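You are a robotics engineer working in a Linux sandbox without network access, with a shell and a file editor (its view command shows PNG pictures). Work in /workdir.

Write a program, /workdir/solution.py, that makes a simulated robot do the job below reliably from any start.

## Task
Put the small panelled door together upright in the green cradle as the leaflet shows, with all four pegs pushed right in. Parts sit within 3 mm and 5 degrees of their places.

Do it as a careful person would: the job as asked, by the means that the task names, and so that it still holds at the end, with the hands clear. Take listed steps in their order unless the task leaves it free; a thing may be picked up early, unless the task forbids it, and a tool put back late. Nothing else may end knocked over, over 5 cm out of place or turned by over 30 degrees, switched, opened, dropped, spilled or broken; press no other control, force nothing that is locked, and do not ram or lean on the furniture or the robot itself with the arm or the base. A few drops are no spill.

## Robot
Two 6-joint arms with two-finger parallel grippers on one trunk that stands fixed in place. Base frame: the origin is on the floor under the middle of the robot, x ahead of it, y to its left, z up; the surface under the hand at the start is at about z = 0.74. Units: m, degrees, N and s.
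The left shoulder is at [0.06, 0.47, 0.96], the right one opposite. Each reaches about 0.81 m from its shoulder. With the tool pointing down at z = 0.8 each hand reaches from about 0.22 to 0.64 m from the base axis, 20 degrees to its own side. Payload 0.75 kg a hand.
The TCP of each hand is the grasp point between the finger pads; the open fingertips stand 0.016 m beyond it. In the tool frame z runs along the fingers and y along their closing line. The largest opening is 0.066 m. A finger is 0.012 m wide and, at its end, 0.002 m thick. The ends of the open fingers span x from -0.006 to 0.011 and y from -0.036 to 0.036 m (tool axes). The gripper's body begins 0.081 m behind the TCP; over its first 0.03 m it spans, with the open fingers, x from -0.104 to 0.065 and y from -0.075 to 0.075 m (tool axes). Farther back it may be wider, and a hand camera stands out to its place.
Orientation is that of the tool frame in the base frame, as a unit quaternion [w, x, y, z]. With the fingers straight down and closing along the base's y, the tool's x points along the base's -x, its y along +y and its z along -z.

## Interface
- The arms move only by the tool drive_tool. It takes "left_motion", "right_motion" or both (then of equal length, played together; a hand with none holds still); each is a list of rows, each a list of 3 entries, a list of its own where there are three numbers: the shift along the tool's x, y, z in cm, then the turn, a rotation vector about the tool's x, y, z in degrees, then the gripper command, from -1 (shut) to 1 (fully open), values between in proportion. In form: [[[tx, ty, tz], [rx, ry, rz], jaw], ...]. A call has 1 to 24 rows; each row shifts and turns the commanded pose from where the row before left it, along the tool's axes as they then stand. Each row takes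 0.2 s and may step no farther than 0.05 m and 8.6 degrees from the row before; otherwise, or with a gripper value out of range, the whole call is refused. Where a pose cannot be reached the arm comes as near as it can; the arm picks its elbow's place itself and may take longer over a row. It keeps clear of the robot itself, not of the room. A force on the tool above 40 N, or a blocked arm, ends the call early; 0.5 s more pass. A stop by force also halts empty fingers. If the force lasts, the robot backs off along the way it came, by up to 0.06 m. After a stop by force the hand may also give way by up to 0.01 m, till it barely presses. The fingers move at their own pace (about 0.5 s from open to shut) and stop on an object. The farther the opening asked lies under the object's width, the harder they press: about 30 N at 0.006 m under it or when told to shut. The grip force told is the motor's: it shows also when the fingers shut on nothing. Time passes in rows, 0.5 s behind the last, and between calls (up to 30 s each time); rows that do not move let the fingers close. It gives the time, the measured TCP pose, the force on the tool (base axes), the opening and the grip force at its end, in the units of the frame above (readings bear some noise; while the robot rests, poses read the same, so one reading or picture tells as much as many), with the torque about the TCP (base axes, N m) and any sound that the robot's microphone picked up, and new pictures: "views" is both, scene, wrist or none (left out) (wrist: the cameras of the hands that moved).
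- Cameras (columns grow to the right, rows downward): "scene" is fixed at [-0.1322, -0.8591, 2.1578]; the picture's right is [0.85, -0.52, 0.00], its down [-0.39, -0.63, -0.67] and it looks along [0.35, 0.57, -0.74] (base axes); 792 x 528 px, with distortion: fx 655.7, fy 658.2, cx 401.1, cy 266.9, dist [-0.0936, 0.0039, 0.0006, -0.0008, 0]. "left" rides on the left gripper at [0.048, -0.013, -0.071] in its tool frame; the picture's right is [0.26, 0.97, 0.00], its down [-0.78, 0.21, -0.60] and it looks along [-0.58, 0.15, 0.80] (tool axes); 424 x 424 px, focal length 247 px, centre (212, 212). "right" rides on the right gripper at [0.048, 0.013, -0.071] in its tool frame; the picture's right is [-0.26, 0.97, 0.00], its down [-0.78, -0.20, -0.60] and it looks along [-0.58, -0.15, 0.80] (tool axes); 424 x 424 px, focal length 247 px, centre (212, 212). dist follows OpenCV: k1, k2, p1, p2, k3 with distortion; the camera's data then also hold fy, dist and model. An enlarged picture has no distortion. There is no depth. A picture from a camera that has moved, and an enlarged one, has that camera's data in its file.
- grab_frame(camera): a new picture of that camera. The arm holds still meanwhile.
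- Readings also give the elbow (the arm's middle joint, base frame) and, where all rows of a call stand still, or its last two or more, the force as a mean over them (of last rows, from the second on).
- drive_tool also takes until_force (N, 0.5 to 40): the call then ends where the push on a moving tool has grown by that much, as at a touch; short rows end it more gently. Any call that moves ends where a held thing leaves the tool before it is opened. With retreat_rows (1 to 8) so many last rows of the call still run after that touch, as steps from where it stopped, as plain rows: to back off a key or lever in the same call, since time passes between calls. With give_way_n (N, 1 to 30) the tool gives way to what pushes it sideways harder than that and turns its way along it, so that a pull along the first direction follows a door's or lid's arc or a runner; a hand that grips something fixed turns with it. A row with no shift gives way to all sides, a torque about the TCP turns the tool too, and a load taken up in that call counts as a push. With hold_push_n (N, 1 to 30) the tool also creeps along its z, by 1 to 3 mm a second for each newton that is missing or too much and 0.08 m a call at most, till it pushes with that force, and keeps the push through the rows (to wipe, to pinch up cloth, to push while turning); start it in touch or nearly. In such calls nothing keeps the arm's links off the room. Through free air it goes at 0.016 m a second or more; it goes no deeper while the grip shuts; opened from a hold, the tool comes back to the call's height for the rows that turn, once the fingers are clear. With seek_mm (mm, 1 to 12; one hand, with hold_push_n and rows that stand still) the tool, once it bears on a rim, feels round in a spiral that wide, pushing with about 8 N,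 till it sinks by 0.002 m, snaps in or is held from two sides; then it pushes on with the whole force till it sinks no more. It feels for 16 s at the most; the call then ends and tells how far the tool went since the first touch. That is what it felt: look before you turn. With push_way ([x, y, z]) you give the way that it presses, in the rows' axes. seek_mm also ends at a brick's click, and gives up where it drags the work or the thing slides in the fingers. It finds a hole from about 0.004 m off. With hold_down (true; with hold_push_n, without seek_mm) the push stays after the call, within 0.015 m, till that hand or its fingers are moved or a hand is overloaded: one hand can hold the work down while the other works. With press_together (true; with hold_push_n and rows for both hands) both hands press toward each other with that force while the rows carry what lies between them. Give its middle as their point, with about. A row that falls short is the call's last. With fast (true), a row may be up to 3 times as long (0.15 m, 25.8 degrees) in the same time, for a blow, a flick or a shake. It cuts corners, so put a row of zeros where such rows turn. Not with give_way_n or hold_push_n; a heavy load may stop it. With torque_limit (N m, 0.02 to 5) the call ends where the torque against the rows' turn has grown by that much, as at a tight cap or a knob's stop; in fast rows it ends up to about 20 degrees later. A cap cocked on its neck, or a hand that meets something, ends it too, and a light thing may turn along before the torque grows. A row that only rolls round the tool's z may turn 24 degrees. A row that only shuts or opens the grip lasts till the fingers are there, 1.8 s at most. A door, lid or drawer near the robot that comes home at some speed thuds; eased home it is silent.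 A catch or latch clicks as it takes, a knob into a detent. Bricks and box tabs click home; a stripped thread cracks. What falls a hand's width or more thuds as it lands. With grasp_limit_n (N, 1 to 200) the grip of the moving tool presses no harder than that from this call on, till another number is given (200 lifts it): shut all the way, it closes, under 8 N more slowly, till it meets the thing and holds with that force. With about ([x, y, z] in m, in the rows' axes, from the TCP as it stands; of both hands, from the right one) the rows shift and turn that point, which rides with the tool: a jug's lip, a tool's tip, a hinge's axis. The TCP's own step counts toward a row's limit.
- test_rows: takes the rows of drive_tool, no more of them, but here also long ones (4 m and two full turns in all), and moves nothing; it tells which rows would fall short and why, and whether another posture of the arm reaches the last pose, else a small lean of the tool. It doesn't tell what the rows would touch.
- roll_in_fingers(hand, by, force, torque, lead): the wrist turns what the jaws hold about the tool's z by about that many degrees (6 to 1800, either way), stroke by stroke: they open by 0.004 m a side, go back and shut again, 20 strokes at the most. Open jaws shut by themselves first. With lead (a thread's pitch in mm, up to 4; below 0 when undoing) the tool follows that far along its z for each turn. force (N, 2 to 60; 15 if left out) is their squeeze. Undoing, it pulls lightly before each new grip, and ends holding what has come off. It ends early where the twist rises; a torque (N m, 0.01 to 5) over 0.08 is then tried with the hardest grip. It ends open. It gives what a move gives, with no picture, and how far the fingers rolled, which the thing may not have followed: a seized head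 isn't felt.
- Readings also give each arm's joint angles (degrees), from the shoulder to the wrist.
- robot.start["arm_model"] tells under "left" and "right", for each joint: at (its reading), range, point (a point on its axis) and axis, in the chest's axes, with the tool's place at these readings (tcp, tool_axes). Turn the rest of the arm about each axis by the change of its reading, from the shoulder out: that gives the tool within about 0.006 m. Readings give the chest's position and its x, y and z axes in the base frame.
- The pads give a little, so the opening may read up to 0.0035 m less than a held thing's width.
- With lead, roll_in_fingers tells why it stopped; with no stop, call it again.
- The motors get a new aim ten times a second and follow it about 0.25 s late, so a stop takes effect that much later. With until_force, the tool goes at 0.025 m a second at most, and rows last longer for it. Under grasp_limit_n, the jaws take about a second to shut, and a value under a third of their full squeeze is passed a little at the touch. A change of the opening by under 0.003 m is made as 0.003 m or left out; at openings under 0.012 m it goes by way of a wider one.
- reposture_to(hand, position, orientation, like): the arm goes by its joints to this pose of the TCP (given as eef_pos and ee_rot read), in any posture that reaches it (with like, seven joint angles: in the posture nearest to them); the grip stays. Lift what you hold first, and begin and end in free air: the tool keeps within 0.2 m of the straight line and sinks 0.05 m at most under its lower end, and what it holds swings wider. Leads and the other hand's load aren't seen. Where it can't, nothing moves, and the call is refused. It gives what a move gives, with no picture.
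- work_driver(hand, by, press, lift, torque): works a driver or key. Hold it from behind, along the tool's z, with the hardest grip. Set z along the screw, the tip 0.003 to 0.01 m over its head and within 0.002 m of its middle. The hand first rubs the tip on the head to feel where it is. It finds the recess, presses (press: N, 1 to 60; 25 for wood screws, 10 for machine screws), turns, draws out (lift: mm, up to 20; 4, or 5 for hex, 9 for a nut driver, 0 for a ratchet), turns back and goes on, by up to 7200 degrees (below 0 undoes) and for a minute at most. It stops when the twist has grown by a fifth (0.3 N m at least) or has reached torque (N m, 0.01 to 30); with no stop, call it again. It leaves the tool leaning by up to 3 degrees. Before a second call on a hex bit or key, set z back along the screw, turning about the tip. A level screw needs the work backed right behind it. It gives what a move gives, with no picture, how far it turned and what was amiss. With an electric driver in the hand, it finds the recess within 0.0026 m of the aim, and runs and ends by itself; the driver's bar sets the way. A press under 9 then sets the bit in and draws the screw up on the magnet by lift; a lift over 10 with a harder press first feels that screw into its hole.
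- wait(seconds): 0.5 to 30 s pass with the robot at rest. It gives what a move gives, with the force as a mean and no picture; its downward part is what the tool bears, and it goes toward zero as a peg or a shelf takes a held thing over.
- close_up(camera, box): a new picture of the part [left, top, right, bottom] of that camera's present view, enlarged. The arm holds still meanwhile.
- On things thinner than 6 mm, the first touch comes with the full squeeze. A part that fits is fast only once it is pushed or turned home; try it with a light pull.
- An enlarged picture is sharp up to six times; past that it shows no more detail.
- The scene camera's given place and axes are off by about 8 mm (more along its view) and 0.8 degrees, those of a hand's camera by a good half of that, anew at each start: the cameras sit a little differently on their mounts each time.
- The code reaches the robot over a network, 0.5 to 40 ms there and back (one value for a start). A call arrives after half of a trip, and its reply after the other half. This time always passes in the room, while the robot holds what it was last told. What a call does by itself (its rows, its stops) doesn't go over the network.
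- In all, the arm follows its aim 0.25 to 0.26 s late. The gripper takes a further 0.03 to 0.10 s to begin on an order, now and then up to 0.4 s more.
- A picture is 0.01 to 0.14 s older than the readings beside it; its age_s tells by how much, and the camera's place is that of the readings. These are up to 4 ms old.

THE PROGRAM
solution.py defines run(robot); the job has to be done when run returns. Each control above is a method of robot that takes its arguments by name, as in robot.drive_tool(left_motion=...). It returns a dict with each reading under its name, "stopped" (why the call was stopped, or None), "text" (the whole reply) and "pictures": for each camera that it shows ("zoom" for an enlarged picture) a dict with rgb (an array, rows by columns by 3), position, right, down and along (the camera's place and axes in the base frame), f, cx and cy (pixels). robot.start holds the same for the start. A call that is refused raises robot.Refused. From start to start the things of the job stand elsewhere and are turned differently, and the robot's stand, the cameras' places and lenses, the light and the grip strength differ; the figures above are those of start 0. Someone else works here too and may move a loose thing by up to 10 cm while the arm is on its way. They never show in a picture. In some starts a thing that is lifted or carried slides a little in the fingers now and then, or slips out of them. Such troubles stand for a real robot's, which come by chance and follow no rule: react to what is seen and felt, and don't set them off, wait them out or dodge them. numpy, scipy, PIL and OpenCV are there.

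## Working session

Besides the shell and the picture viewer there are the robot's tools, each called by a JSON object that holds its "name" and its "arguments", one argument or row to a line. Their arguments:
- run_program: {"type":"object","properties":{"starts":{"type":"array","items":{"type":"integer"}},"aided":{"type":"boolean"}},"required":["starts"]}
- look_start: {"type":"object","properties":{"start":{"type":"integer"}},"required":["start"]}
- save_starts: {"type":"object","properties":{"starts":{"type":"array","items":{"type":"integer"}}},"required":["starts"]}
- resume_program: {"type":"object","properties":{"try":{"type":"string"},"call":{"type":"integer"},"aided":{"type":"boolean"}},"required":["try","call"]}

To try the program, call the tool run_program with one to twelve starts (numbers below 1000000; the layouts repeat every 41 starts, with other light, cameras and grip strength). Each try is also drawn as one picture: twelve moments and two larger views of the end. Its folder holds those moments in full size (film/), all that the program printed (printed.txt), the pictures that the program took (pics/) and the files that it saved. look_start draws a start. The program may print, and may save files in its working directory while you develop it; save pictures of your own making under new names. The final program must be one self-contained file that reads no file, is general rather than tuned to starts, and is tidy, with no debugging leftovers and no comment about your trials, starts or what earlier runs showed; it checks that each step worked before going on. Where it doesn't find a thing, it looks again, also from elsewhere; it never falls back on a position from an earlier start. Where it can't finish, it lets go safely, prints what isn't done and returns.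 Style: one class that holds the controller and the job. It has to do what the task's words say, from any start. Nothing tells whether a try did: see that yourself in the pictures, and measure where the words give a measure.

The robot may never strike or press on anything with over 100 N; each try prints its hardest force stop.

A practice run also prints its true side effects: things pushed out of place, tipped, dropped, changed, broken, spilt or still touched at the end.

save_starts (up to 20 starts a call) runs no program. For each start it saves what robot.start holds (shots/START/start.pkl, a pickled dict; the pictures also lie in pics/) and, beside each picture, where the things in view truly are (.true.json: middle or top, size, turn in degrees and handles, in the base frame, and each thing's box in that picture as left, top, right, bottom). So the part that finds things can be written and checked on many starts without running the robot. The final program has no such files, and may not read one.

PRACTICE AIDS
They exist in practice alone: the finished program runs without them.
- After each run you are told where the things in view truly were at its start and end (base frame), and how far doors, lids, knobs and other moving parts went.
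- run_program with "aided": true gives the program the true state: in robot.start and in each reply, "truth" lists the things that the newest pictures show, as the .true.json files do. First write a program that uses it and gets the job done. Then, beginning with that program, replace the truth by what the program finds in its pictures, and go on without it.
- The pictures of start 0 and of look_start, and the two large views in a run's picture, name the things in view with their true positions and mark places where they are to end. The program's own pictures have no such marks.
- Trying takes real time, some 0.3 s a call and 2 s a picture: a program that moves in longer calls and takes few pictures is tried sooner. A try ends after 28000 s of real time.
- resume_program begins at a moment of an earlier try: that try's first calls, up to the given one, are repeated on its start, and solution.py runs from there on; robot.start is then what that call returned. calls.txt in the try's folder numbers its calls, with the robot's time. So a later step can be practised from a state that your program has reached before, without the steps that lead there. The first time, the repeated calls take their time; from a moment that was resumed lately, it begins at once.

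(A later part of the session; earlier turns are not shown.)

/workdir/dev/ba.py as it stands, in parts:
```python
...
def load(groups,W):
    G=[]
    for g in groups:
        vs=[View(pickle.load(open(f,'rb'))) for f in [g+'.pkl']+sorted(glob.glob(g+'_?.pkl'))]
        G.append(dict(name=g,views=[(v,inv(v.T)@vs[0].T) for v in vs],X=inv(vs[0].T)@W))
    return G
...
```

View /workdir/start0/pics/000_scene.png

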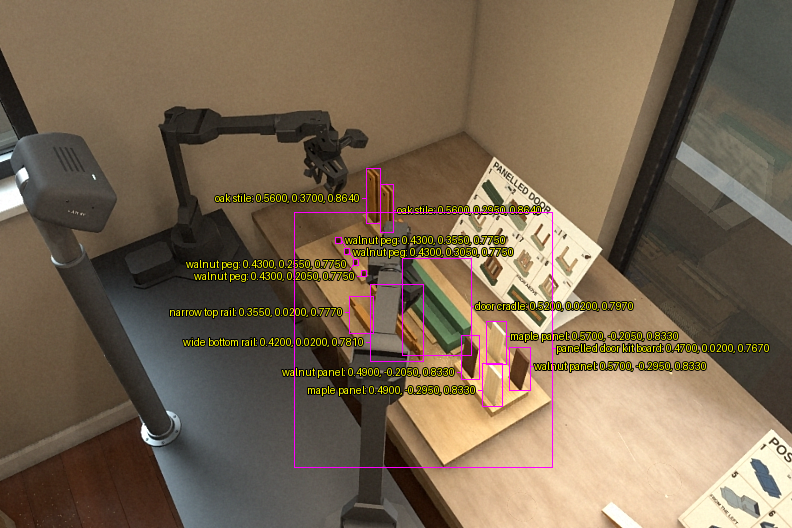

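```bash
cd /workdir; cat dev/cal1.py dev/cal2.py dev/cal3.py dev/fb.py dev/mont.py; python3 -c "
import pickle
d=pickle.load(open('dev/ba.pk','rb'))
print(type(d))
for x in d:
    if isinstance(x,dict) and 'cw' in x: print({k:round(v,2) for k,v in x.items()})
"; ls runs/005_start0 runs/004_start0; cat shots/0/pics/000_scene.true.json | head -80
```

```text
from base import *
from model0 import *
import vis0,glob
G,p=pickle.load(open('ba.pk','rb')); B=list(model(p).values())
he=pickle.load(open('he.pk','rb'))
class Occ:
    def __init__(s,b): s.boxes=np.array(b,float).reshape(-1,3,2); s.edges=np.zeros((0,2,3))
def hand(w):
    b=[]
    for z in np.arange(17,-60,-7.):
        t=min(17-z+7,66); hw=5.5+t*0.36
        for s in (1,-1): b.append([2.5-hw,2.5+hw,*sorted([s*(w/2-1),s*(w/2+min(3+t*.4,27))]),z-7,z])
    return Occ(b)
out=[]
for si,(st,c) in enumerate((('008_start2',[520,20,759]),('008_start5',[470,70,759]))):
    W=T_(None,c)
    for hi,h in enumerate(('left','right')):
        H=he[2*si+hi][1]
        for f in sorted(glob.glob(f'/workdir/runs/{st}/cal_{h}*.pkl')):
            pic=pickle.load(open(f,'rb')); v=View(pic); Tr=v.T@inv(T_(camrot(h),CAMP[h]*1000))
            X=H@inv(Tr)@W
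            X=coarse(v,[(s,X@T) for s,T in B]+[(hand(66),H)],8)@X
            for k in range(2): X,q=refine([(v,np.eye(4))],B+[(hand(66),inv(X)@H)],X)
            Tt=W@inv(X)@H; qr=np.array(pic['state'][h+'_joint angles'])
            out.append((si,h,qr,Tr,Tt,q,inv(H)))
            print(si,h,f[-6:-4],f'{q:.2f}',qr[[0,1,3,4,5,6]].round(0),(Tt[:3,3]-Tr[:3,3]).round(1),rv(Tt[:3,:3]@Tr[:3,:3].T).round(1),rv(Tr[:3,:3].T@Tt[:3,:3]).round(1),flush=True)
pickle.dump(out,open('cal.pk','wb'))
from base import *
from model0 import *
from scipy.optimize import least_squares
out=pickle.load(open('cal.pk','rb'))
def chain(h,q):
    sg=-1 if h=='left' else 1; S=SH[h]*1000
    R=rz(sg*q[0]); e=S+(R@ry(q[1]+A1))[:,2]*L1*1000; R2=R@ry(q[1]+q[3]); w=e+R2[:,2]*300
    R3=R2@rz(sg*q[4]); R4=R3@ry(q[5]); R5=R4@rz(sg*q[6]); p=w+R5[:,2]*199.7
    ax=np.array([[0,0,sg],R[:,1],R[:,1],sg*R2[:,2],R3[:,1],sg*R4[:,2]]); pt=np.array([S,S,e,w,w,w])
    ms=[(0.8,(S+e)/2+(e-S)*.15,1),(0.75,(e+w)/2+(w-e)*.1,2),(0.65,w+R5[:,2]*100+R5[:,0]*-10,5)]
    tau=np.array([sum(m*9.81e-3*ax[j]@np.cross(c-pt[j],[0,0,-1]) for m,c,k in ms if k>=j) for j in range(6)])
    return T_(R5,p),ax,pt,tau
if __name__=='__main__':
  for si in (0,1):
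    for h in ('left','right'):
        D=[o for o in out if o[0]==si and o[1]==h and o[5]>0.75]
        def res(x,mode):
            r=[]
            for _,_,q,Tr,Tt,_,_ in D:
                T0,ax,pt,tau=chain(h,q); dq=x[:6].copy()
                if mode>=1: dq[1:5]+=x[15:19]*tau[1:5]
                if mode>=3: dq[3:6]+=x[22:25]*np.tanh(tau[3:6]/0.02)
                q2=q.copy(); q2[[0,1,3,4,5,6]]+=dq
                T=chain(h,q2)[0]@inv(T0)@Tr
                T=T@ex(np.r_[x[9:12],np.radians(x[12:15])]); T[:3,3]+=x[6:9]
                if mode>=2:
                    Rb=Rot.from_rotvec(x[19:22],degrees=True).as_matrix(); S=SH[h]*1000; T=T_(Rb,S-Rb@S)@T
                r+=[*(T[:3,3]-Tt[:3,3]),*(rv(T[:3,:3]@Tt[:3,:3].T)*4)]
            return np.r_[r,x*0.02]
        for mode in (0,1,2,3):
            s=least_squares(res,np.zeros(25),args=(mode,)); r=s.fun[:-25].reshape(-1,6); x=s.x.round(2)
            print(si,h,len(D),mode,'rms',r[:,:3].std().round(2),(r[:,3:].std()/4).round(2),'dq',x[:6],'base',x[6:9],'tool',x[9:15],'g',x[15:19],x[19:25])
from cal2 import *
J=[0,1,3,4,5,6]
for st in ('008_start2','008_start5'):
    log=pickle.load(open(f'/workdir/runs/{st}/log.pk','rb'))
    for h in ('left','right'):
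        E=[];S=[];G=[];TQ=[]
        for hh,q0,q1,r in log:
            if hh!=h: continue
            q=np.array(r[h+'_joint angles']); T,ax,pt,tau=chain(h,q)
            e=(q-q1)[J]
            if abs(e).max()>4: continue
            E.append(e); S.append(np.sign((q1-q0)[J])*(abs((q1-q0)[J])>1.4)); G.append(tau)
            TQ.append(np.cross(ax,(T[:3,3]-pt)/1000)@r[h+'_force']+ax@r[h+'_ft_torque'])
        E,S,G,TQ=map(np.array,(E,S,G,TQ)); print(st,h,len(E))
        for j in range(6):
            m=S[:,j]!=0; A=np.stack([np.ones(m.sum()),S[m,j],G[m,j],S[m,j]*abs(G[m,j])],1)
            x=np.linalg.lstsq(A,E[m,j],rcond=None)[0]; x2=np.linalg.lstsq(A[:,:2],E[m,j],rcond=None)[0]
            A3=np.stack([np.ones(len(E)),E[:,j],G[:,j]],1); k=np.linalg.lstsq(A3,TQ[:,j],rcond=None)[0]
            print('  ',j,x.round(3),(A@x-E[m,j]).std().round(2),'|',x2.round(2),(A[:,:2]@x2-E[m,j]).std().round(2),'tau',G[:,j].mean().round(1),G[:,j].std().round(1),'| K',k.round(2),(A3@k-TQ[:,j]).std().round(2))
from base import *
from model0 import *
from scipy.optimize import least_squares
F0=dict(xa=5.5,xb=-5.5,zt=16,ta=2,y0=0,xc=21.5,yc=2.6,xd=-21.5,yd=2.6,xe=19,ye=15)
class Lines:
    def __init__(s,E): s.edges=np.array(E,float); s.boxes=np.zeros((0,3,2))
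def fing(p,w,h):
    class O: pass
    o=O(); o.__dict__.update(p); E=[]
    for s in (1,-1):
        y=lambda d:s*(w/2+o.y0+d)
        A=(o.xa,y(0),o.zt); Bq=(o.xb,y(0),o.zt); A2=(o.xa,y(o.ta),o.zt)
        E+=[(A2,(o.xe,y(o.ye),-20)),(A,A2)]
        if w>30 or (s>0)==(h=='left'): E+=[(A,Bq)]
        if w>30: E+=[(Bq,(o.xd,y(o.yd),-30))]
    return Lines(E)
if __name__=='__main__':
    G=[]
    for st in ('008_start2','008_start5'):
        for h in ('left','right'):
            vs=[]
            for j in (1,0.5,0,-0.5):
                for z in ('','z'):
                    pic=pickle.load(open(f'/workdir/runs/{st}/jaw{z}_{h}{j}.pkl','rb')); vs.append((View(pic),pic['state'][h+'_grip_width']*1000))
            G.append(dict(h=h,vs=vs,X0=inv(T_(camrot(h),CAMP[h]*1000))))
    for s in range(20):
        st=pickle.load(open(f'/workdir/shots/{s}/start.pkl','rb'))
        for h in ('left','right'): G.append(dict(h=h,vs=[(View(st['pictures'][h]),66)],X0=inv(T_(camrot(h),CAMP[h]*1000))))
    for g in G: g['X']=g['X0'].copy()
    p=dict(F0); free=['xa','xb','zt','ta','y0','xd','yd','xe','ye']
    for r in (16,14,12,10,8,6,4,3,2,2,2):
        N=len(free)+6*len(G); Js=[];ds=[]; x0=np.zeros(N); Pr=np.zeros(N); Pr[:len(free)]=1/4.**2; x0[:len(free)]=[p[k]-F0[k] for k in free]
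        Pr[2]=Pr[4]=1/0.3**2
        for gi,g in enumerate(G):
            o=len(free)+6*gi; Dl=g['X']@inv(g['X0']); x0[o:o+6]=np.r_[Dl[:3,3],Rot.from_matrix(Dl[:3,:3]).as_rotvec()]; Pr[o:o+6]=1/np.repeat([2.5,0.006],3)**2
            for v,w in g['vs']:
                bs=[(fing(p,w,g['h']),g['X'])]; S=samples(v,bs,4); P,D=points(S,bs); n=normals(P,D); rr=int(r*(v.f/247)**.7)
                d,ok,gr=search(v,v.px(P),n,rr,0.05)
                a=np.concatenate([n,-(n*P[:,:2]).sum(1,keepdims=True)/P[:,2:]],1)*v.f/P[:,2:]; J=np.zeros((len(S),N))
                for i,k in enumerate(free):
                    q=dict(p); q[k]+=1e-3; J[:,i]=((points(S,[(fing(q,w,g['h']),g['X'])])[0]-P)*a).sum(1)/1e-3
                J[:,o:o+6]=np.concatenate([a,np.cross(P,a)],1); Js.append(J[ok]/rr); ds.append(d[ok]/rr)
        J=np.concatenate(Js); d=np.concatenate(ds); x=np.zeros(N)
        for it in range(8):
            e=d-J@x; w=1/(1+(e/0.3)**2)**2*4
            x=np.linalg.solve(J.T@(J*w[:,None])+np.diag(Pr),J.T@(w*d)-Pr*x0)
        for i,k in enumerate(free): p[k]+=x[i]
        for gi,g in enumerate(G): g['X']=ex(x[len(free)+6*gi:][:6])@g['X']
    print(np.mean(abs(e)<.3),{k:round(float(v),2) for k,v in p.items()})
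    for h in ('left','right'):
        A=np.array([np.r_[inv(g['X'])[:3,3]-inv(g['X0'])[:3,3],rv((inv(g['X'])@g['X0'])[:3,:3])] for g in G if g['h']==h]); print(A[:2].round(2),A[[4,7]].round(2),A.mean(0).round(2),A.std(0).round(2))
    pickle.dump([(g['h'],g['X']) for g in G[:4]],open('he.pk','wb'))
    ims=[draw(v,[(fing(p,w,g['h']),g['X'])],1,False,5) for g,i in ((G[0],1),(G[1],5),(G[3],7),(G[10],0)) for v,w in [g['vs'][i]]]
    Image.fromarray(np.hstack(ims)).save('/workdir/m.png')
import sys
from PIL import Image, ImageDraw
def mont(files,cols,size=None,out='/workdir/m.png',rot=False):
    ims=[Image.open(f).convert('RGB') for f in files]
    if rot: ims=[m.rotate(180) if m.width==m.height else m for m in ims]
    if size: ims=[m.resize((size,int(m.height*size/m.width)),Image.LANCZOS) for m in ims]
    w=max(m.width for m in ims);h=max(m.height for m in ims)
    W=Image.new('RGB',(w*cols,h*((len(ims)+cols-1)//cols)))
    for i,m in enumerate(ims):
        W.paste(m,(w*(i%cols),h*(i//cols))); ImageDraw.Draw(W).text((w*(i%cols)+2,h*(i//cols)+2),files[i].split('/')[-1][:-4],fill=(0,255,255))
    W.save(out)
if __name__=='__main__':
    a=sys.argv[1:]; rot='-r' in a; a=[x for x in a if x!='-r']
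    mont(a[2:],int(a[0]),int(a[1]) or None,rot=rot)
runs/004_start0:
c00.pkl
c00.png
c01.pkl
c01.png
c02.pkl
c02.png
c03.pkl
c03.png
c10.pkl
c10.png
c11.pkl
c11.png
c12.pkl
c12.png
c13.pkl
c13.png
c20.pkl
c20.png
c21.pkl
c21.png
c22.pkl
c22.png
c23.pkl
c23.png
calls.txt
col0.pkl
col0.png
col1.pkl
col1.png
col2.pkl
col2.png
col3.pkl
col3.png
film
film.png
pics
printed.txt
solution.py

runs/005_start0:
a.pkl
a.png
a_0.pkl
a_0.png
a_1.pkl
a_1.png
a_2.pkl
a_2.png
a_3.pkl
a_3.png
c.pkl
c.png
c_0.pkl
c_0.png
c_1.pkl
c_1.png
c_2.pkl
c_2.png
calls.txt
d.pkl
d.png
d_0.pkl
d_0.png
d_1.pkl
d_1.png
e.pkl
e.png
e_0.pkl
e_0.png
e_1.pkl
e_1.png
e_2.pkl
e_2.png
f.pkl
f.png
f_0.pkl
f_0.png
f_1.pkl
f_1.png
f_2.pkl
f_2.png
f_3.pkl
f_3.png
film
film.png
h.pkl
h.png
h_0.pkl
h_0.png
h_1.pkl
h_1.png
h_2.pkl
h_2.png
i.pkl
i.png
i_0.pkl
i_0.png
i_1.pkl
i_1.png
i_2.pkl
i_2.png
j.pkl
j.png
j_0.pkl
j_0.png
j_1.pkl
j_1.png
j_2.pkl
j_2.png
pics
printed.txt
sc.pkl
sc.png
sc_0.pkl
sc_0.png
sc_1.pkl
sc_1.png
sc_2.pkl
sc_2.png
sc_3.pkl
sc_3.png
sc_4.pkl
sc_4.png
solution.py
{"time_s": 0.0, "things": [{"name": "wide bottom rail", "centre": [0.42, 0.02, 0.781], "size": [0.25, 0.044, 0.02], "yaw": -90.0, "tilt": 90, "foot_top_z": [0.759, 0.803], "box": [370, 284, 423, 361]}, {"name": "narrow top rail", "centre": [0.355, 0.02, 0.777], "size": [0.25, 0.036, 0.02], "yaw": -90.0, "tilt": 90, "foot_top_z": [0.759, 0.795], "box": [349, 296, 373, 333]}, {"name": "oak stile", "centre": [0.56, 0.37, 0.864], "size": [0.036, 0.21, 0.02], "yaw": -90.0, "tilt": 90, "foot_top_z": [0.759, 0.969], "box": [366, 168, 380, 223]}, {"name": "oak stile", "centre": [0.56, 0.295, 0.864], "size": [0.036, 0.21, 0.02], "yaw": -90.0, "tilt": 90, "foot_top_z": [0.759, 0.969], "box": [380, 184, 393, 232]}, {"name": "oak muntin", "centre":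 [0.56, 0.225, 0.832], "size": [0.03, 0.146, 0.02], "yaw": -90.0, "tilt": 90, "foot_top_z": [0.759, 0.905]}, {"name": "walnut panel", "centre": [0.49, -0.205, 0.833], "size": [0.045, 0.146, 0.007], "yaw": -90.0, "tilt": 90, "foot_top_z": [0.759, 0.906], "box": [461, 335, 479, 379]}, {"name": "maple panel", "centre": [0.49, -0.295, 0.833], "size": [0.045, 0.146, 0.007], "yaw": -90.0, "tilt": 90, "foot_top_z": [0.759, 0.906], "box": [482, 363, 502, 406]}, {"name": "maple panel", "centre": [0.57, -0.205, 0.833], "size": [0.045, 0.146, 0.007], "yaw": -90.0, "tilt": 90, "foot_top_z": [0.759, 0.906], "box": [486, 321, 506, 364]}, {"name": "walnut panel", "centre": [0.57, -0.295, 0.833], "size": [0.045, 0.146, 0.007], "yaw": -90.0, "tilt": 90, "foot_top_z": [0.759, 0.906], "box": [509, 347, 530, 390]}, {"name": "walnut peg", "centre": [0.43, 0.355, 0.775], "size": [0.014, 0.014, 0.031], "yaw": -90.0, "tilt": 0, "foot_top_z": [0.759, 0.79], "box": [335, 237, 341, 243]}, {"name": "walnut peg", "centre": [0.43, 0.305, 0.775], "size": [0.014, 0.014, 0.031], "yaw": -90.0, "tilt": 0, "foot_top_z": [0.759, 0.79], "box": [344, 248, 349, 254]}, {"name": "walnut peg", "centre": [0.43, 0.255, 0.775], "size": [0.014, 0.014, 0.031], "yaw": -90.0, "tilt": 0, "foot_top_z": [0.759, 0.79], "box": [353, 259, 358, 265]}, {"name": "walnut peg", "centre": [0.43, 0.205, 0.775], "size": [0.014, 0.014, 0.031], "yaw": -90.0, "tilt": 0, "foot_top_z": [0.759, 0.79], "box": [361, 270, 366, 276]}, {"name": "door cradle", "centre": [0.52, 0.02, 0.797], "size": [0.29, 0.07, 0.075], "yaw": -90.0, "tilt": 0, "foot_top_z": [0.759, 0.834], "box": [402, 258, 471, 355]}, {"name": "panelled door kit board", "centre": [0.47, 0.02, 0.767], "size": [0.78, 0.32, 0.055], "yaw": -90.0, "tilt": 0, "foot_top_z": [0.74, 0.794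], "box": [294, 212, 552, 467]}]}Traceback (most recent call last):
  File "<string>", line 3, in <module>
    d=pickle.load(open('dev/ba.pk','rb'))
ModuleNotFoundError: No module named 'vis0'
```

```bash
cd /workdir; python3 dev/mont.py 4 400 -r runs/005_start0/{a,c,c_0,c_1,d,e,e_0,e_1,f,f_0,h,h_0,i,i_0,j,j_0}.png; cd dev; python3 -c "
import pickle,vis0
G,p=pickle.load(open('ba.pk','rb'))
print({k:round(float(v),2) for k,v in p.items()})
pickle.dump(p,open('params.pk','wb'))
"
```

```text
{'cw': 35.0, 'cl': 145.0, 'ch': 74.87, 'cf': 44.94, 'pf': 10.36, 'pb': 10.49, 'pl': 125.52, 'pz': 36.0, 'tt': 3.45, 'g': 3.82, 'gd': 9.02, 'sh': 88.61, 'nt': 98.0, 'hr': 4.88, 'hy': 106.97, 'bh': 43.92, 'th': 35.9, 'bhz': 21.91, 'thz': 17.91, 'sg': 3.9, 'sgd': 10.1, 'sw': 17.81, 'st': 9.92, 'ss': 36.88, 'shz': 191.9, 'mg': 3.75, 'mgd': 8.0, 'mt': 3.4, 'mz': 8.48, 'mw': 14.94, 'mtw': 5.91, 'sx0': 17.16, 'sx1': 62.94, 'sy0': 177.19, 'sy1': 380.91, 'sz': 34.57, 'px0': -45.96, 'px1': 66.05, 'py0': -350.2, 'py1': -189.68, 'pzz': 24.46, 'kx0': -105.48, 'kx1': -75.08, 'ky0': 169.44, 'ky1': 350.85, 'kz': 15.79, 'bx0': -209.83, 'bx1': 109.29, 'by': 389.21, 'fx0': -49.66, 'fy': 101.87, 'fz': 7.82, 'ey': 159.75, 'ex_': 24.84, 'rl': 124.98, 'sl': 209.74, 'ml': 145.66, 'mst': 10.0, 'pt': 3.05, 'pw': 22.27, 'ph': 145.89, 'rt': 9.96}
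```

View /workdir/m.png

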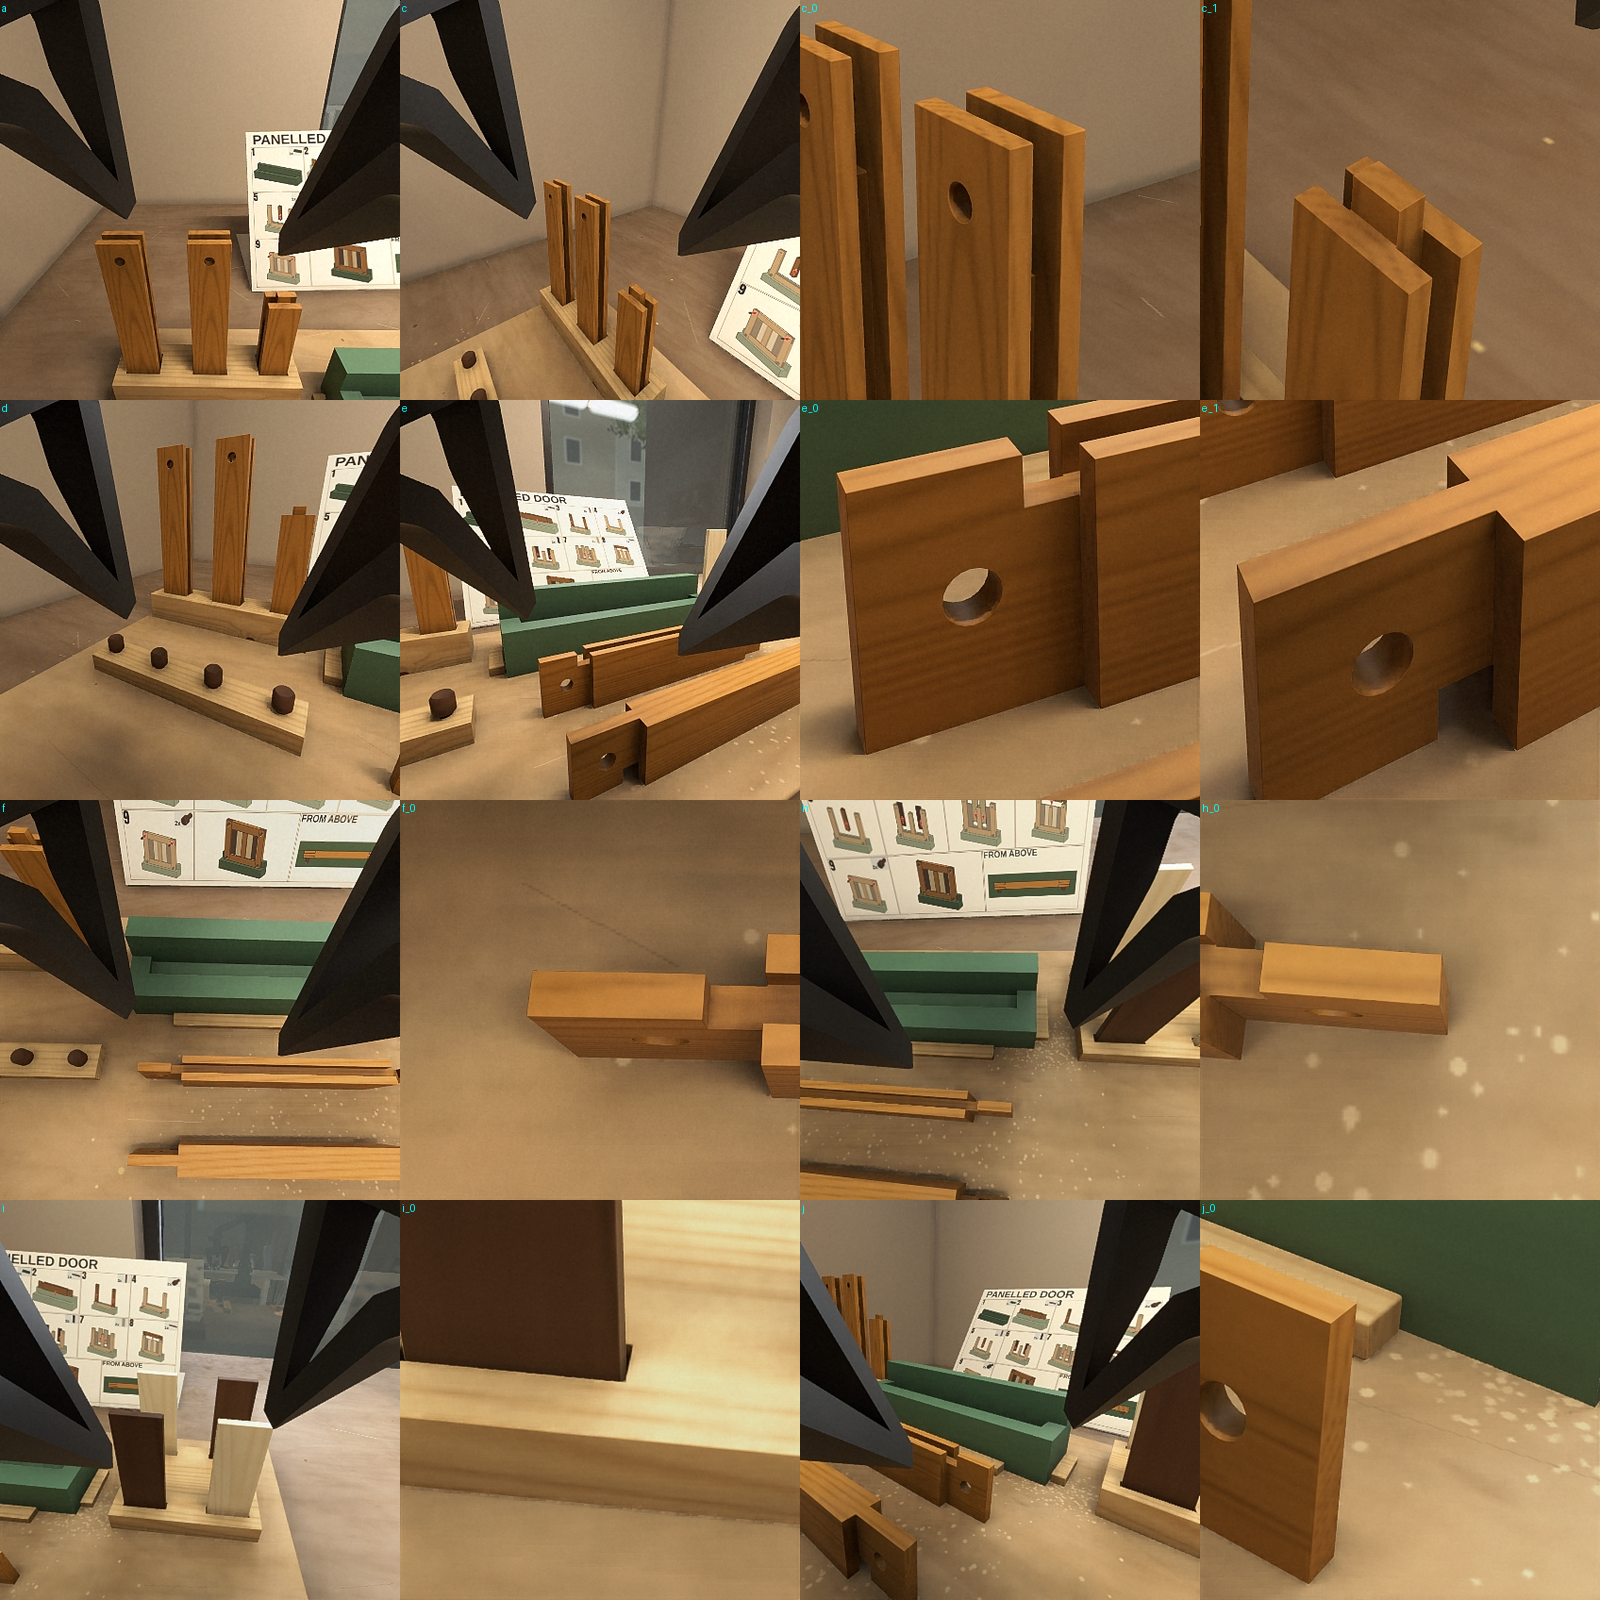

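```bash
cd /workdir; ls runs/002_start0 runs/003_start0 runs/006_start0 runs/007_start0 | grep -v pkl | tr '\n' ' '; python3 dev/mont.py 2 800 runs/005_start0/sc_{0,1,2,3}.png
```

```text
runs/002_start0: calls.txt cradle.png film film.png leaf.png leaf1.png leaf2.png leaf3.png leaf4.png pan.png pics printed.txt solution.py st.png  runs/003_start0: calls.txt cr1.png cr2.png film film.png leaf.png leafz0.png leafz1.png leafz2.png leafz3.png peg1.png pics printed.txt rail1.png sc1.png solution.py st1.png st2.png  runs/006_start0: calls.txt film film.png j000.png j001.png j002.png j003.png j004.png j005.png j006.png j007.png j008.png j009.png j010.png j011.png j012.png j013.png j014.png j015.png j016.png j017.png j018.png j019.png j020.png j021.png j022.png j023.png j024.png j025.png j026.png j027.png j028.png j029.png j030.png j031.png j032.png j033.png j034.png j035.png j036.png j037.png j038.png j039.png j040.png j041.png j042.png j043.png j044.png j045.png j046.png j047.png log.pk pics printed.txt solution.py  runs/007_start0: calls.txt film film.png pics printed.txt solution.py 
```

View /workdir/m.png

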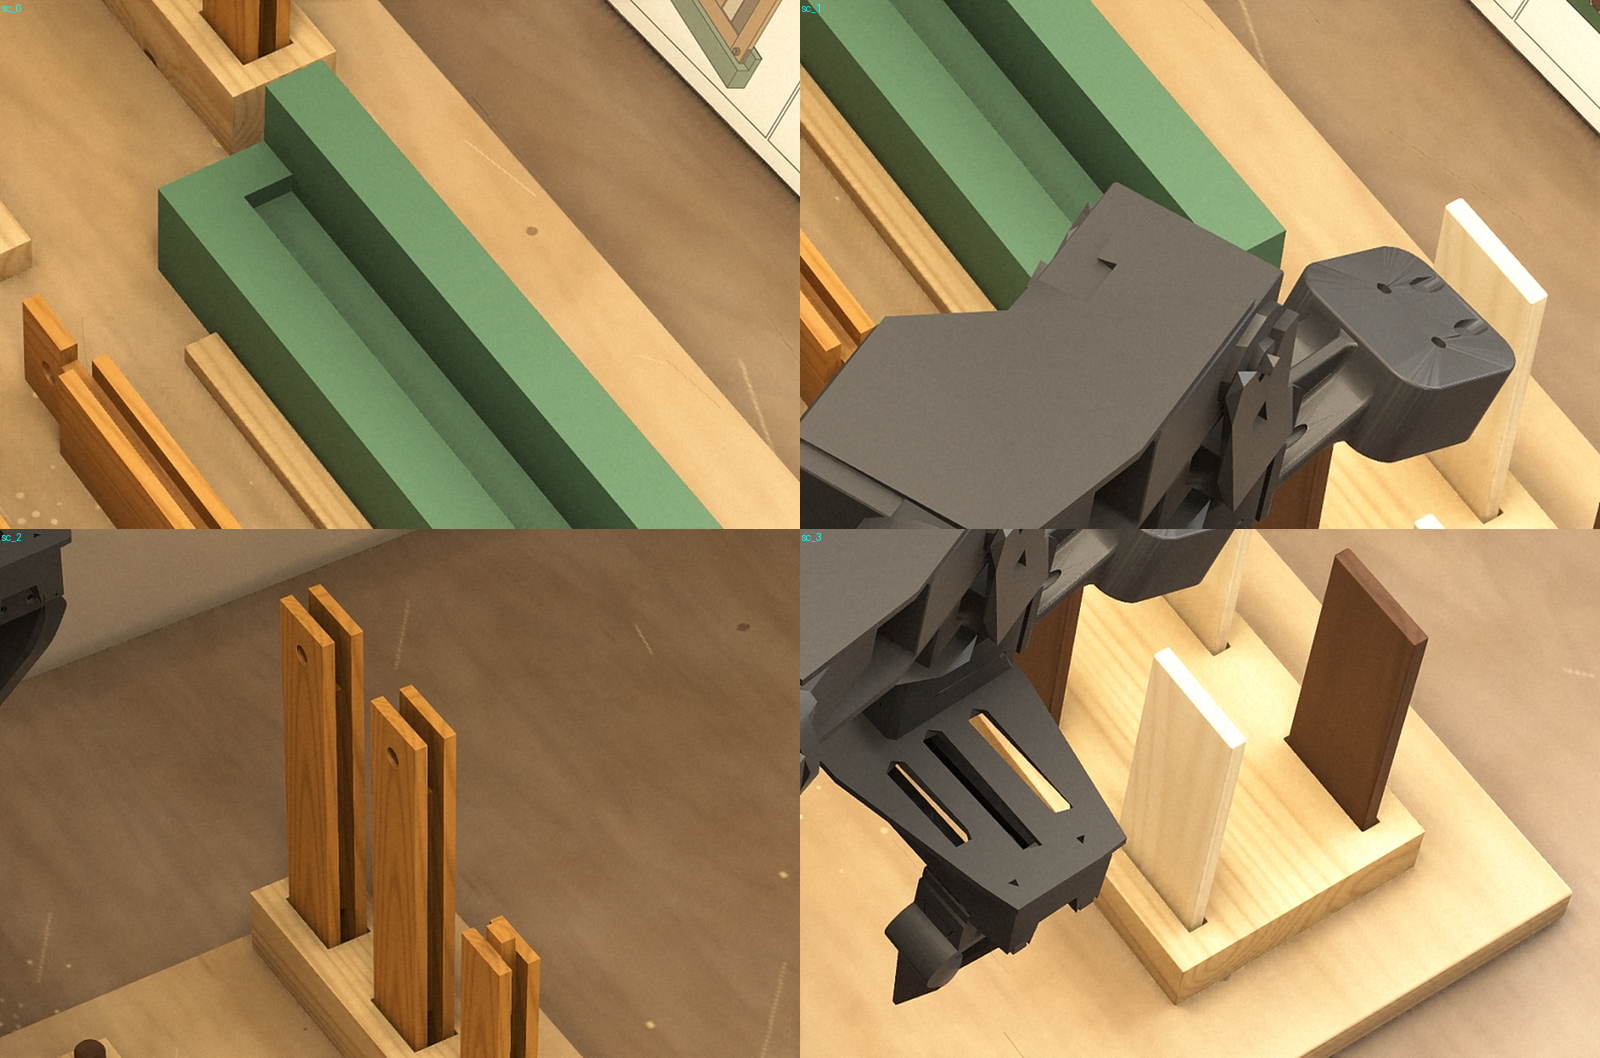

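```bash
cd /workdir; python3 dev/mont.py 2 800 -r runs/003_start0/leafz{0,1,2,3}.png
```

```text
(no output)
```

View /workdir/m.png

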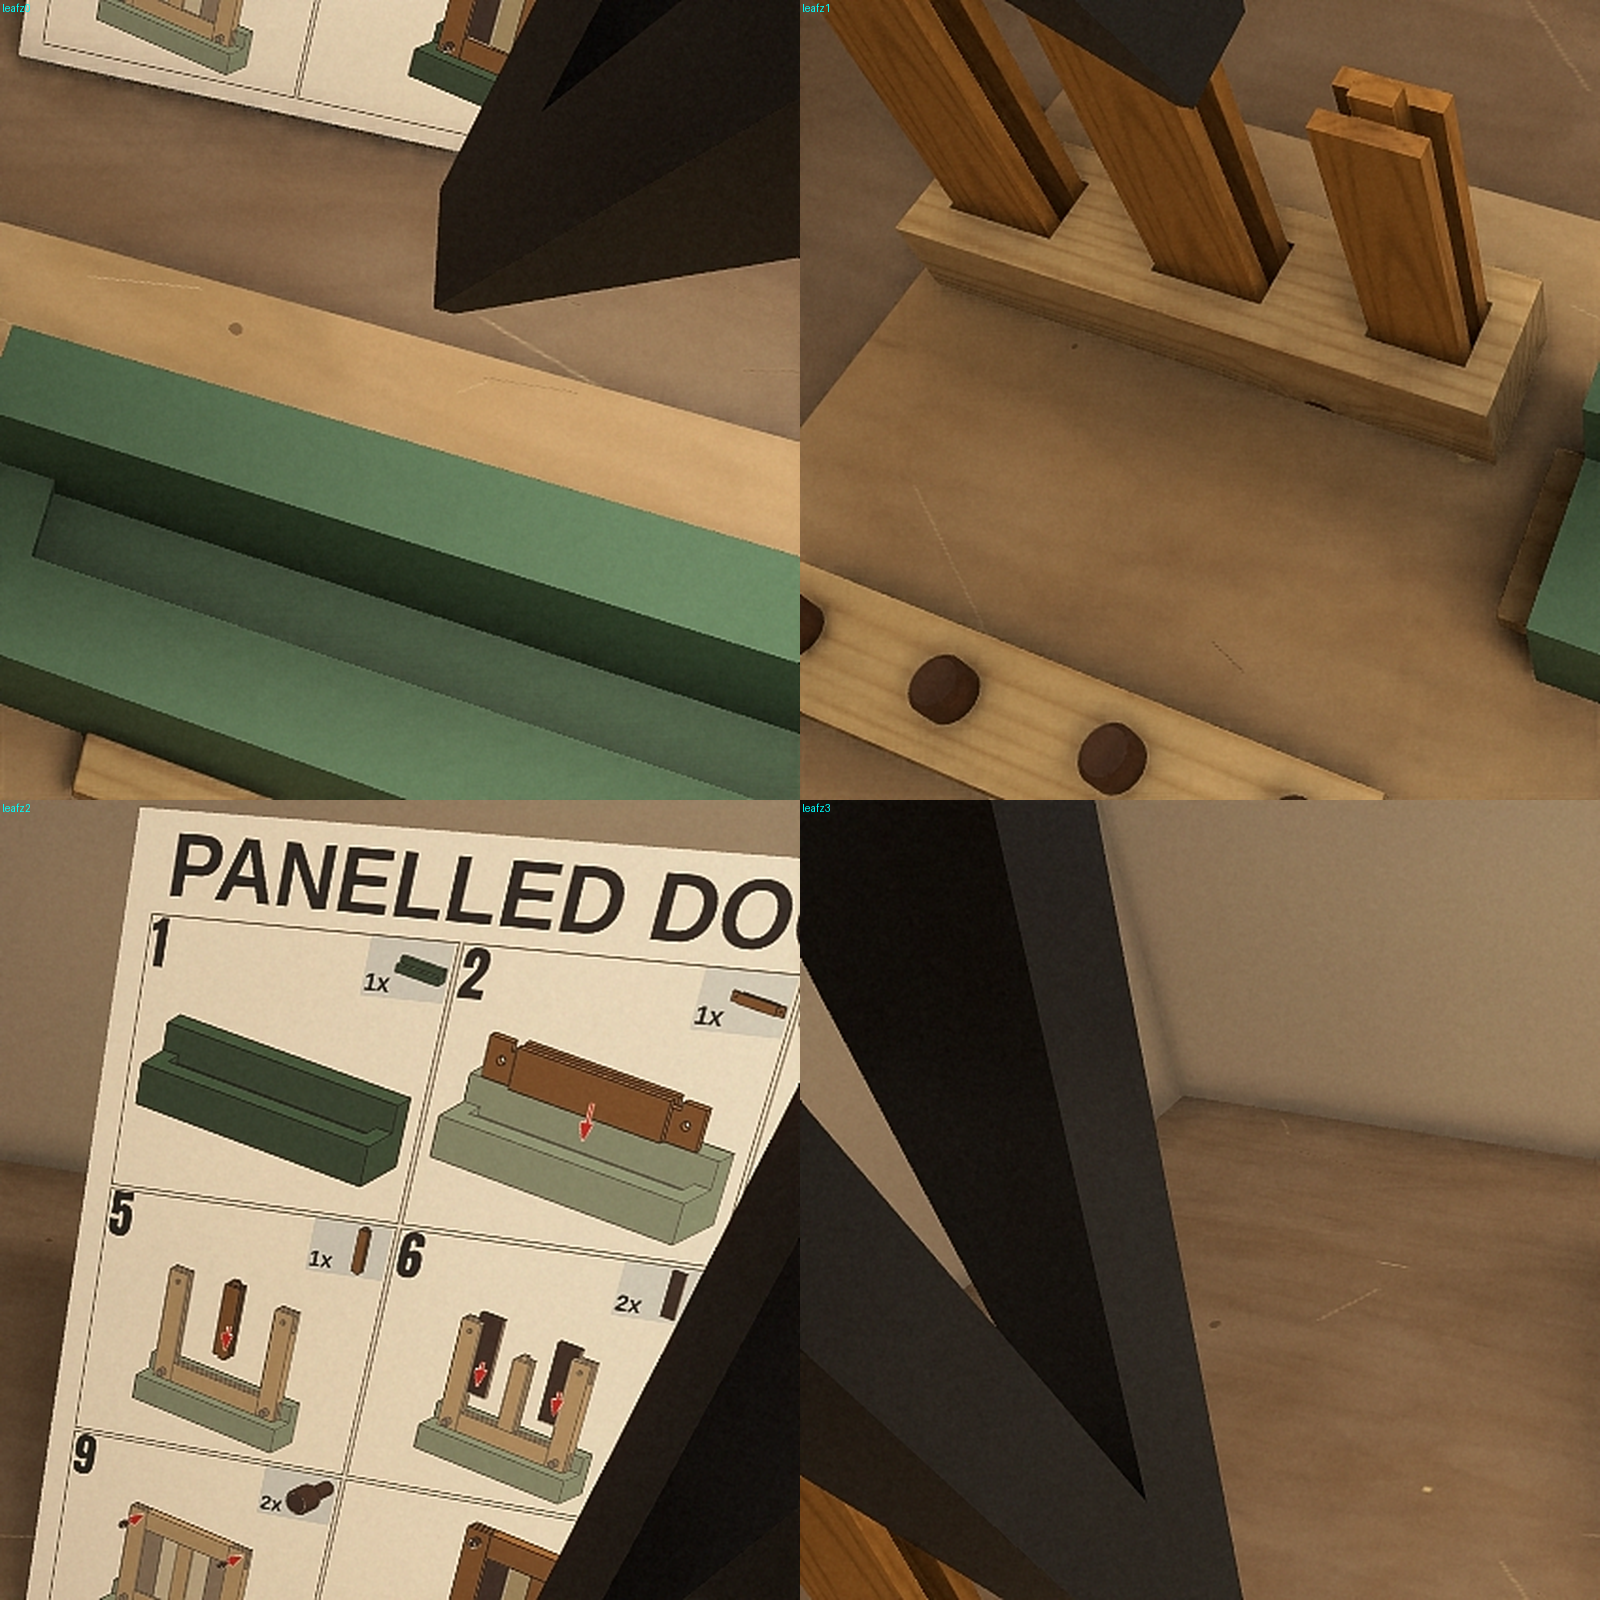

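```bash
cd /workdir; python3 - <<'E'
import pickle,numpy as np,json
from PIL import Image
ims=[]
for s in range(20):
    st=pickle.load(open(f'shots/{s}/start.pkl','rb'))
    t=json.load(open(f'shots/{s}/pics/000_scene.true.json'))
    if s<6 or s==10: print(s,st['chest position'],np.round(st['chest axes'],4).tolist(),np.round(st['left_eef_pos'],2),np.round(st['right_eef_pos'],2))
    print(s,np.round(st['pictures']['scene']['position'],2),[ (x['name'],x['centre']) for x in t['things'] if not any(k in x['name'] for k in ('rail','stile','muntin','panel','peg','cradle'))])
    ims.append(Image.fromarray(st['pictures']['scene']['rgb']).resize((440,293)))
W=Image.new('RGB',(440*4,293*5))
for i,m in enumerate(ims): W.paste(m,(440*(i%4),293*(i//4)))
W.save('m.png')
print(st.keys())
E
```

```text
0 [0.0002, 0.0001, 0.9599] [[1.0, 0.0004, 0.0], [-0.0004, 1.0, 0.0], [0.0, 0.0, 1.0]] [0.37 0.28 1.07] [ 0.34 -0.08  1.03]
0 [-0.13 -0.86  2.16] []
1 [0.0001, 0.0001, 0.9601] [[1.0, 0.0, 0.0], [0.0, 1.0, 0.0], [0.0, 0.0, 1.0]] [0.34 0.24 1.06] [ 0.35 -0.06  1.02]
1 [-0.48 -0.56  2.17] []
2 [-0.0001, -0.0, 0.9601] [[1.0, 0.0, 0.0], [0.0, 1.0, 0.0], [0.0, 0.0, 1.0]] [0.29 0.2  1.1 ] [ 0.34 -0.08  1.  ]
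2 [ 0.3  -0.01  1.8 ] []
3 [0.0, -0.0, 0.96] [[1.0, 0.0, 0.0], [0.0, 1.0, 0.0], [0.0, 0.0, 1.0]] [0.42 0.33 1.02] [ 0.34 -0.08  1.  ]
3 [-0.42 -0.83  2.03] []
4 [-0.0001, -0.0, 0.9599] [[1.0, 0.0, 0.0], [0.0, 1.0, 0.0], [0.0, 0.0, 1.0]] [0.4  0.38 1.1 ] [ 0.29 -0.03  1.05]
4 [-0.2  -0.43  1.84] []
5 [0.0, -0.0001, 0.96] [[1.0, 0.0, 0.0], [0.0, 1.0, 0.0], [0.0, 0.0, 1.0]] [0.45 0.38 1.04] [ 0.35 -0.02  1.  ]
5 [ 0.09 -0.06  1.74] []
6 [ 0.12 -0.08  1.78] []
7 [0.12 0.06 1.76] []
8 [0.16 0.   1.79] []
9 [ 0.21 -0.49  1.63] []
10 [0.0, -0.0001, 0.9601] [[1.0, 0.0004, 0.0], [-0.0004, 1.0, 0.0], [0.0, 0.0, 1.0]] [0.32 0.27 1.13] [ 0.38 -0.63  0.99]
10 [ 0.34 -0.27  1.92] [('oak drawer pull', [0.455, -0.64, 0.754]), ('walnut candle block', [0.535, -0.65, 0.754]), ('beech door wedge', [0.62, -0.64, 0.754])]
11 [0.33 0.33 1.75] []
12 [0.24 0.1  1.8 ] []
13 [ 0.18 -0.09  1.77] []
14 [ 0.22 -0.    1.79] []
15 [ 0.25 -0.7   1.37] []
16 [ 0.23 -0.05  1.81] []
17 [ 0.34 -0.02  1.8 ] []
18 [ 0.21 -0.15  1.76] []
19 [ 0.22 -0.12  1.78] []
dict_keys(['stopped', 'text', 't', 'left_eef_pos', 'left_ee_rot', 'left_force', 'left_ft_torque', 'left_grip_width', 'left_grasp_force', 'left_joint angles', 'left_elbow', 'right_eef_pos', 'right_ee_rot', 'right_force', 'right_ft_torque', 'right_grip_width', 'right_grasp_force', 'right_joint angles', 'right_elbow', 'chest position', 'chest axes', 'pictures', 'arm_model'])
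```

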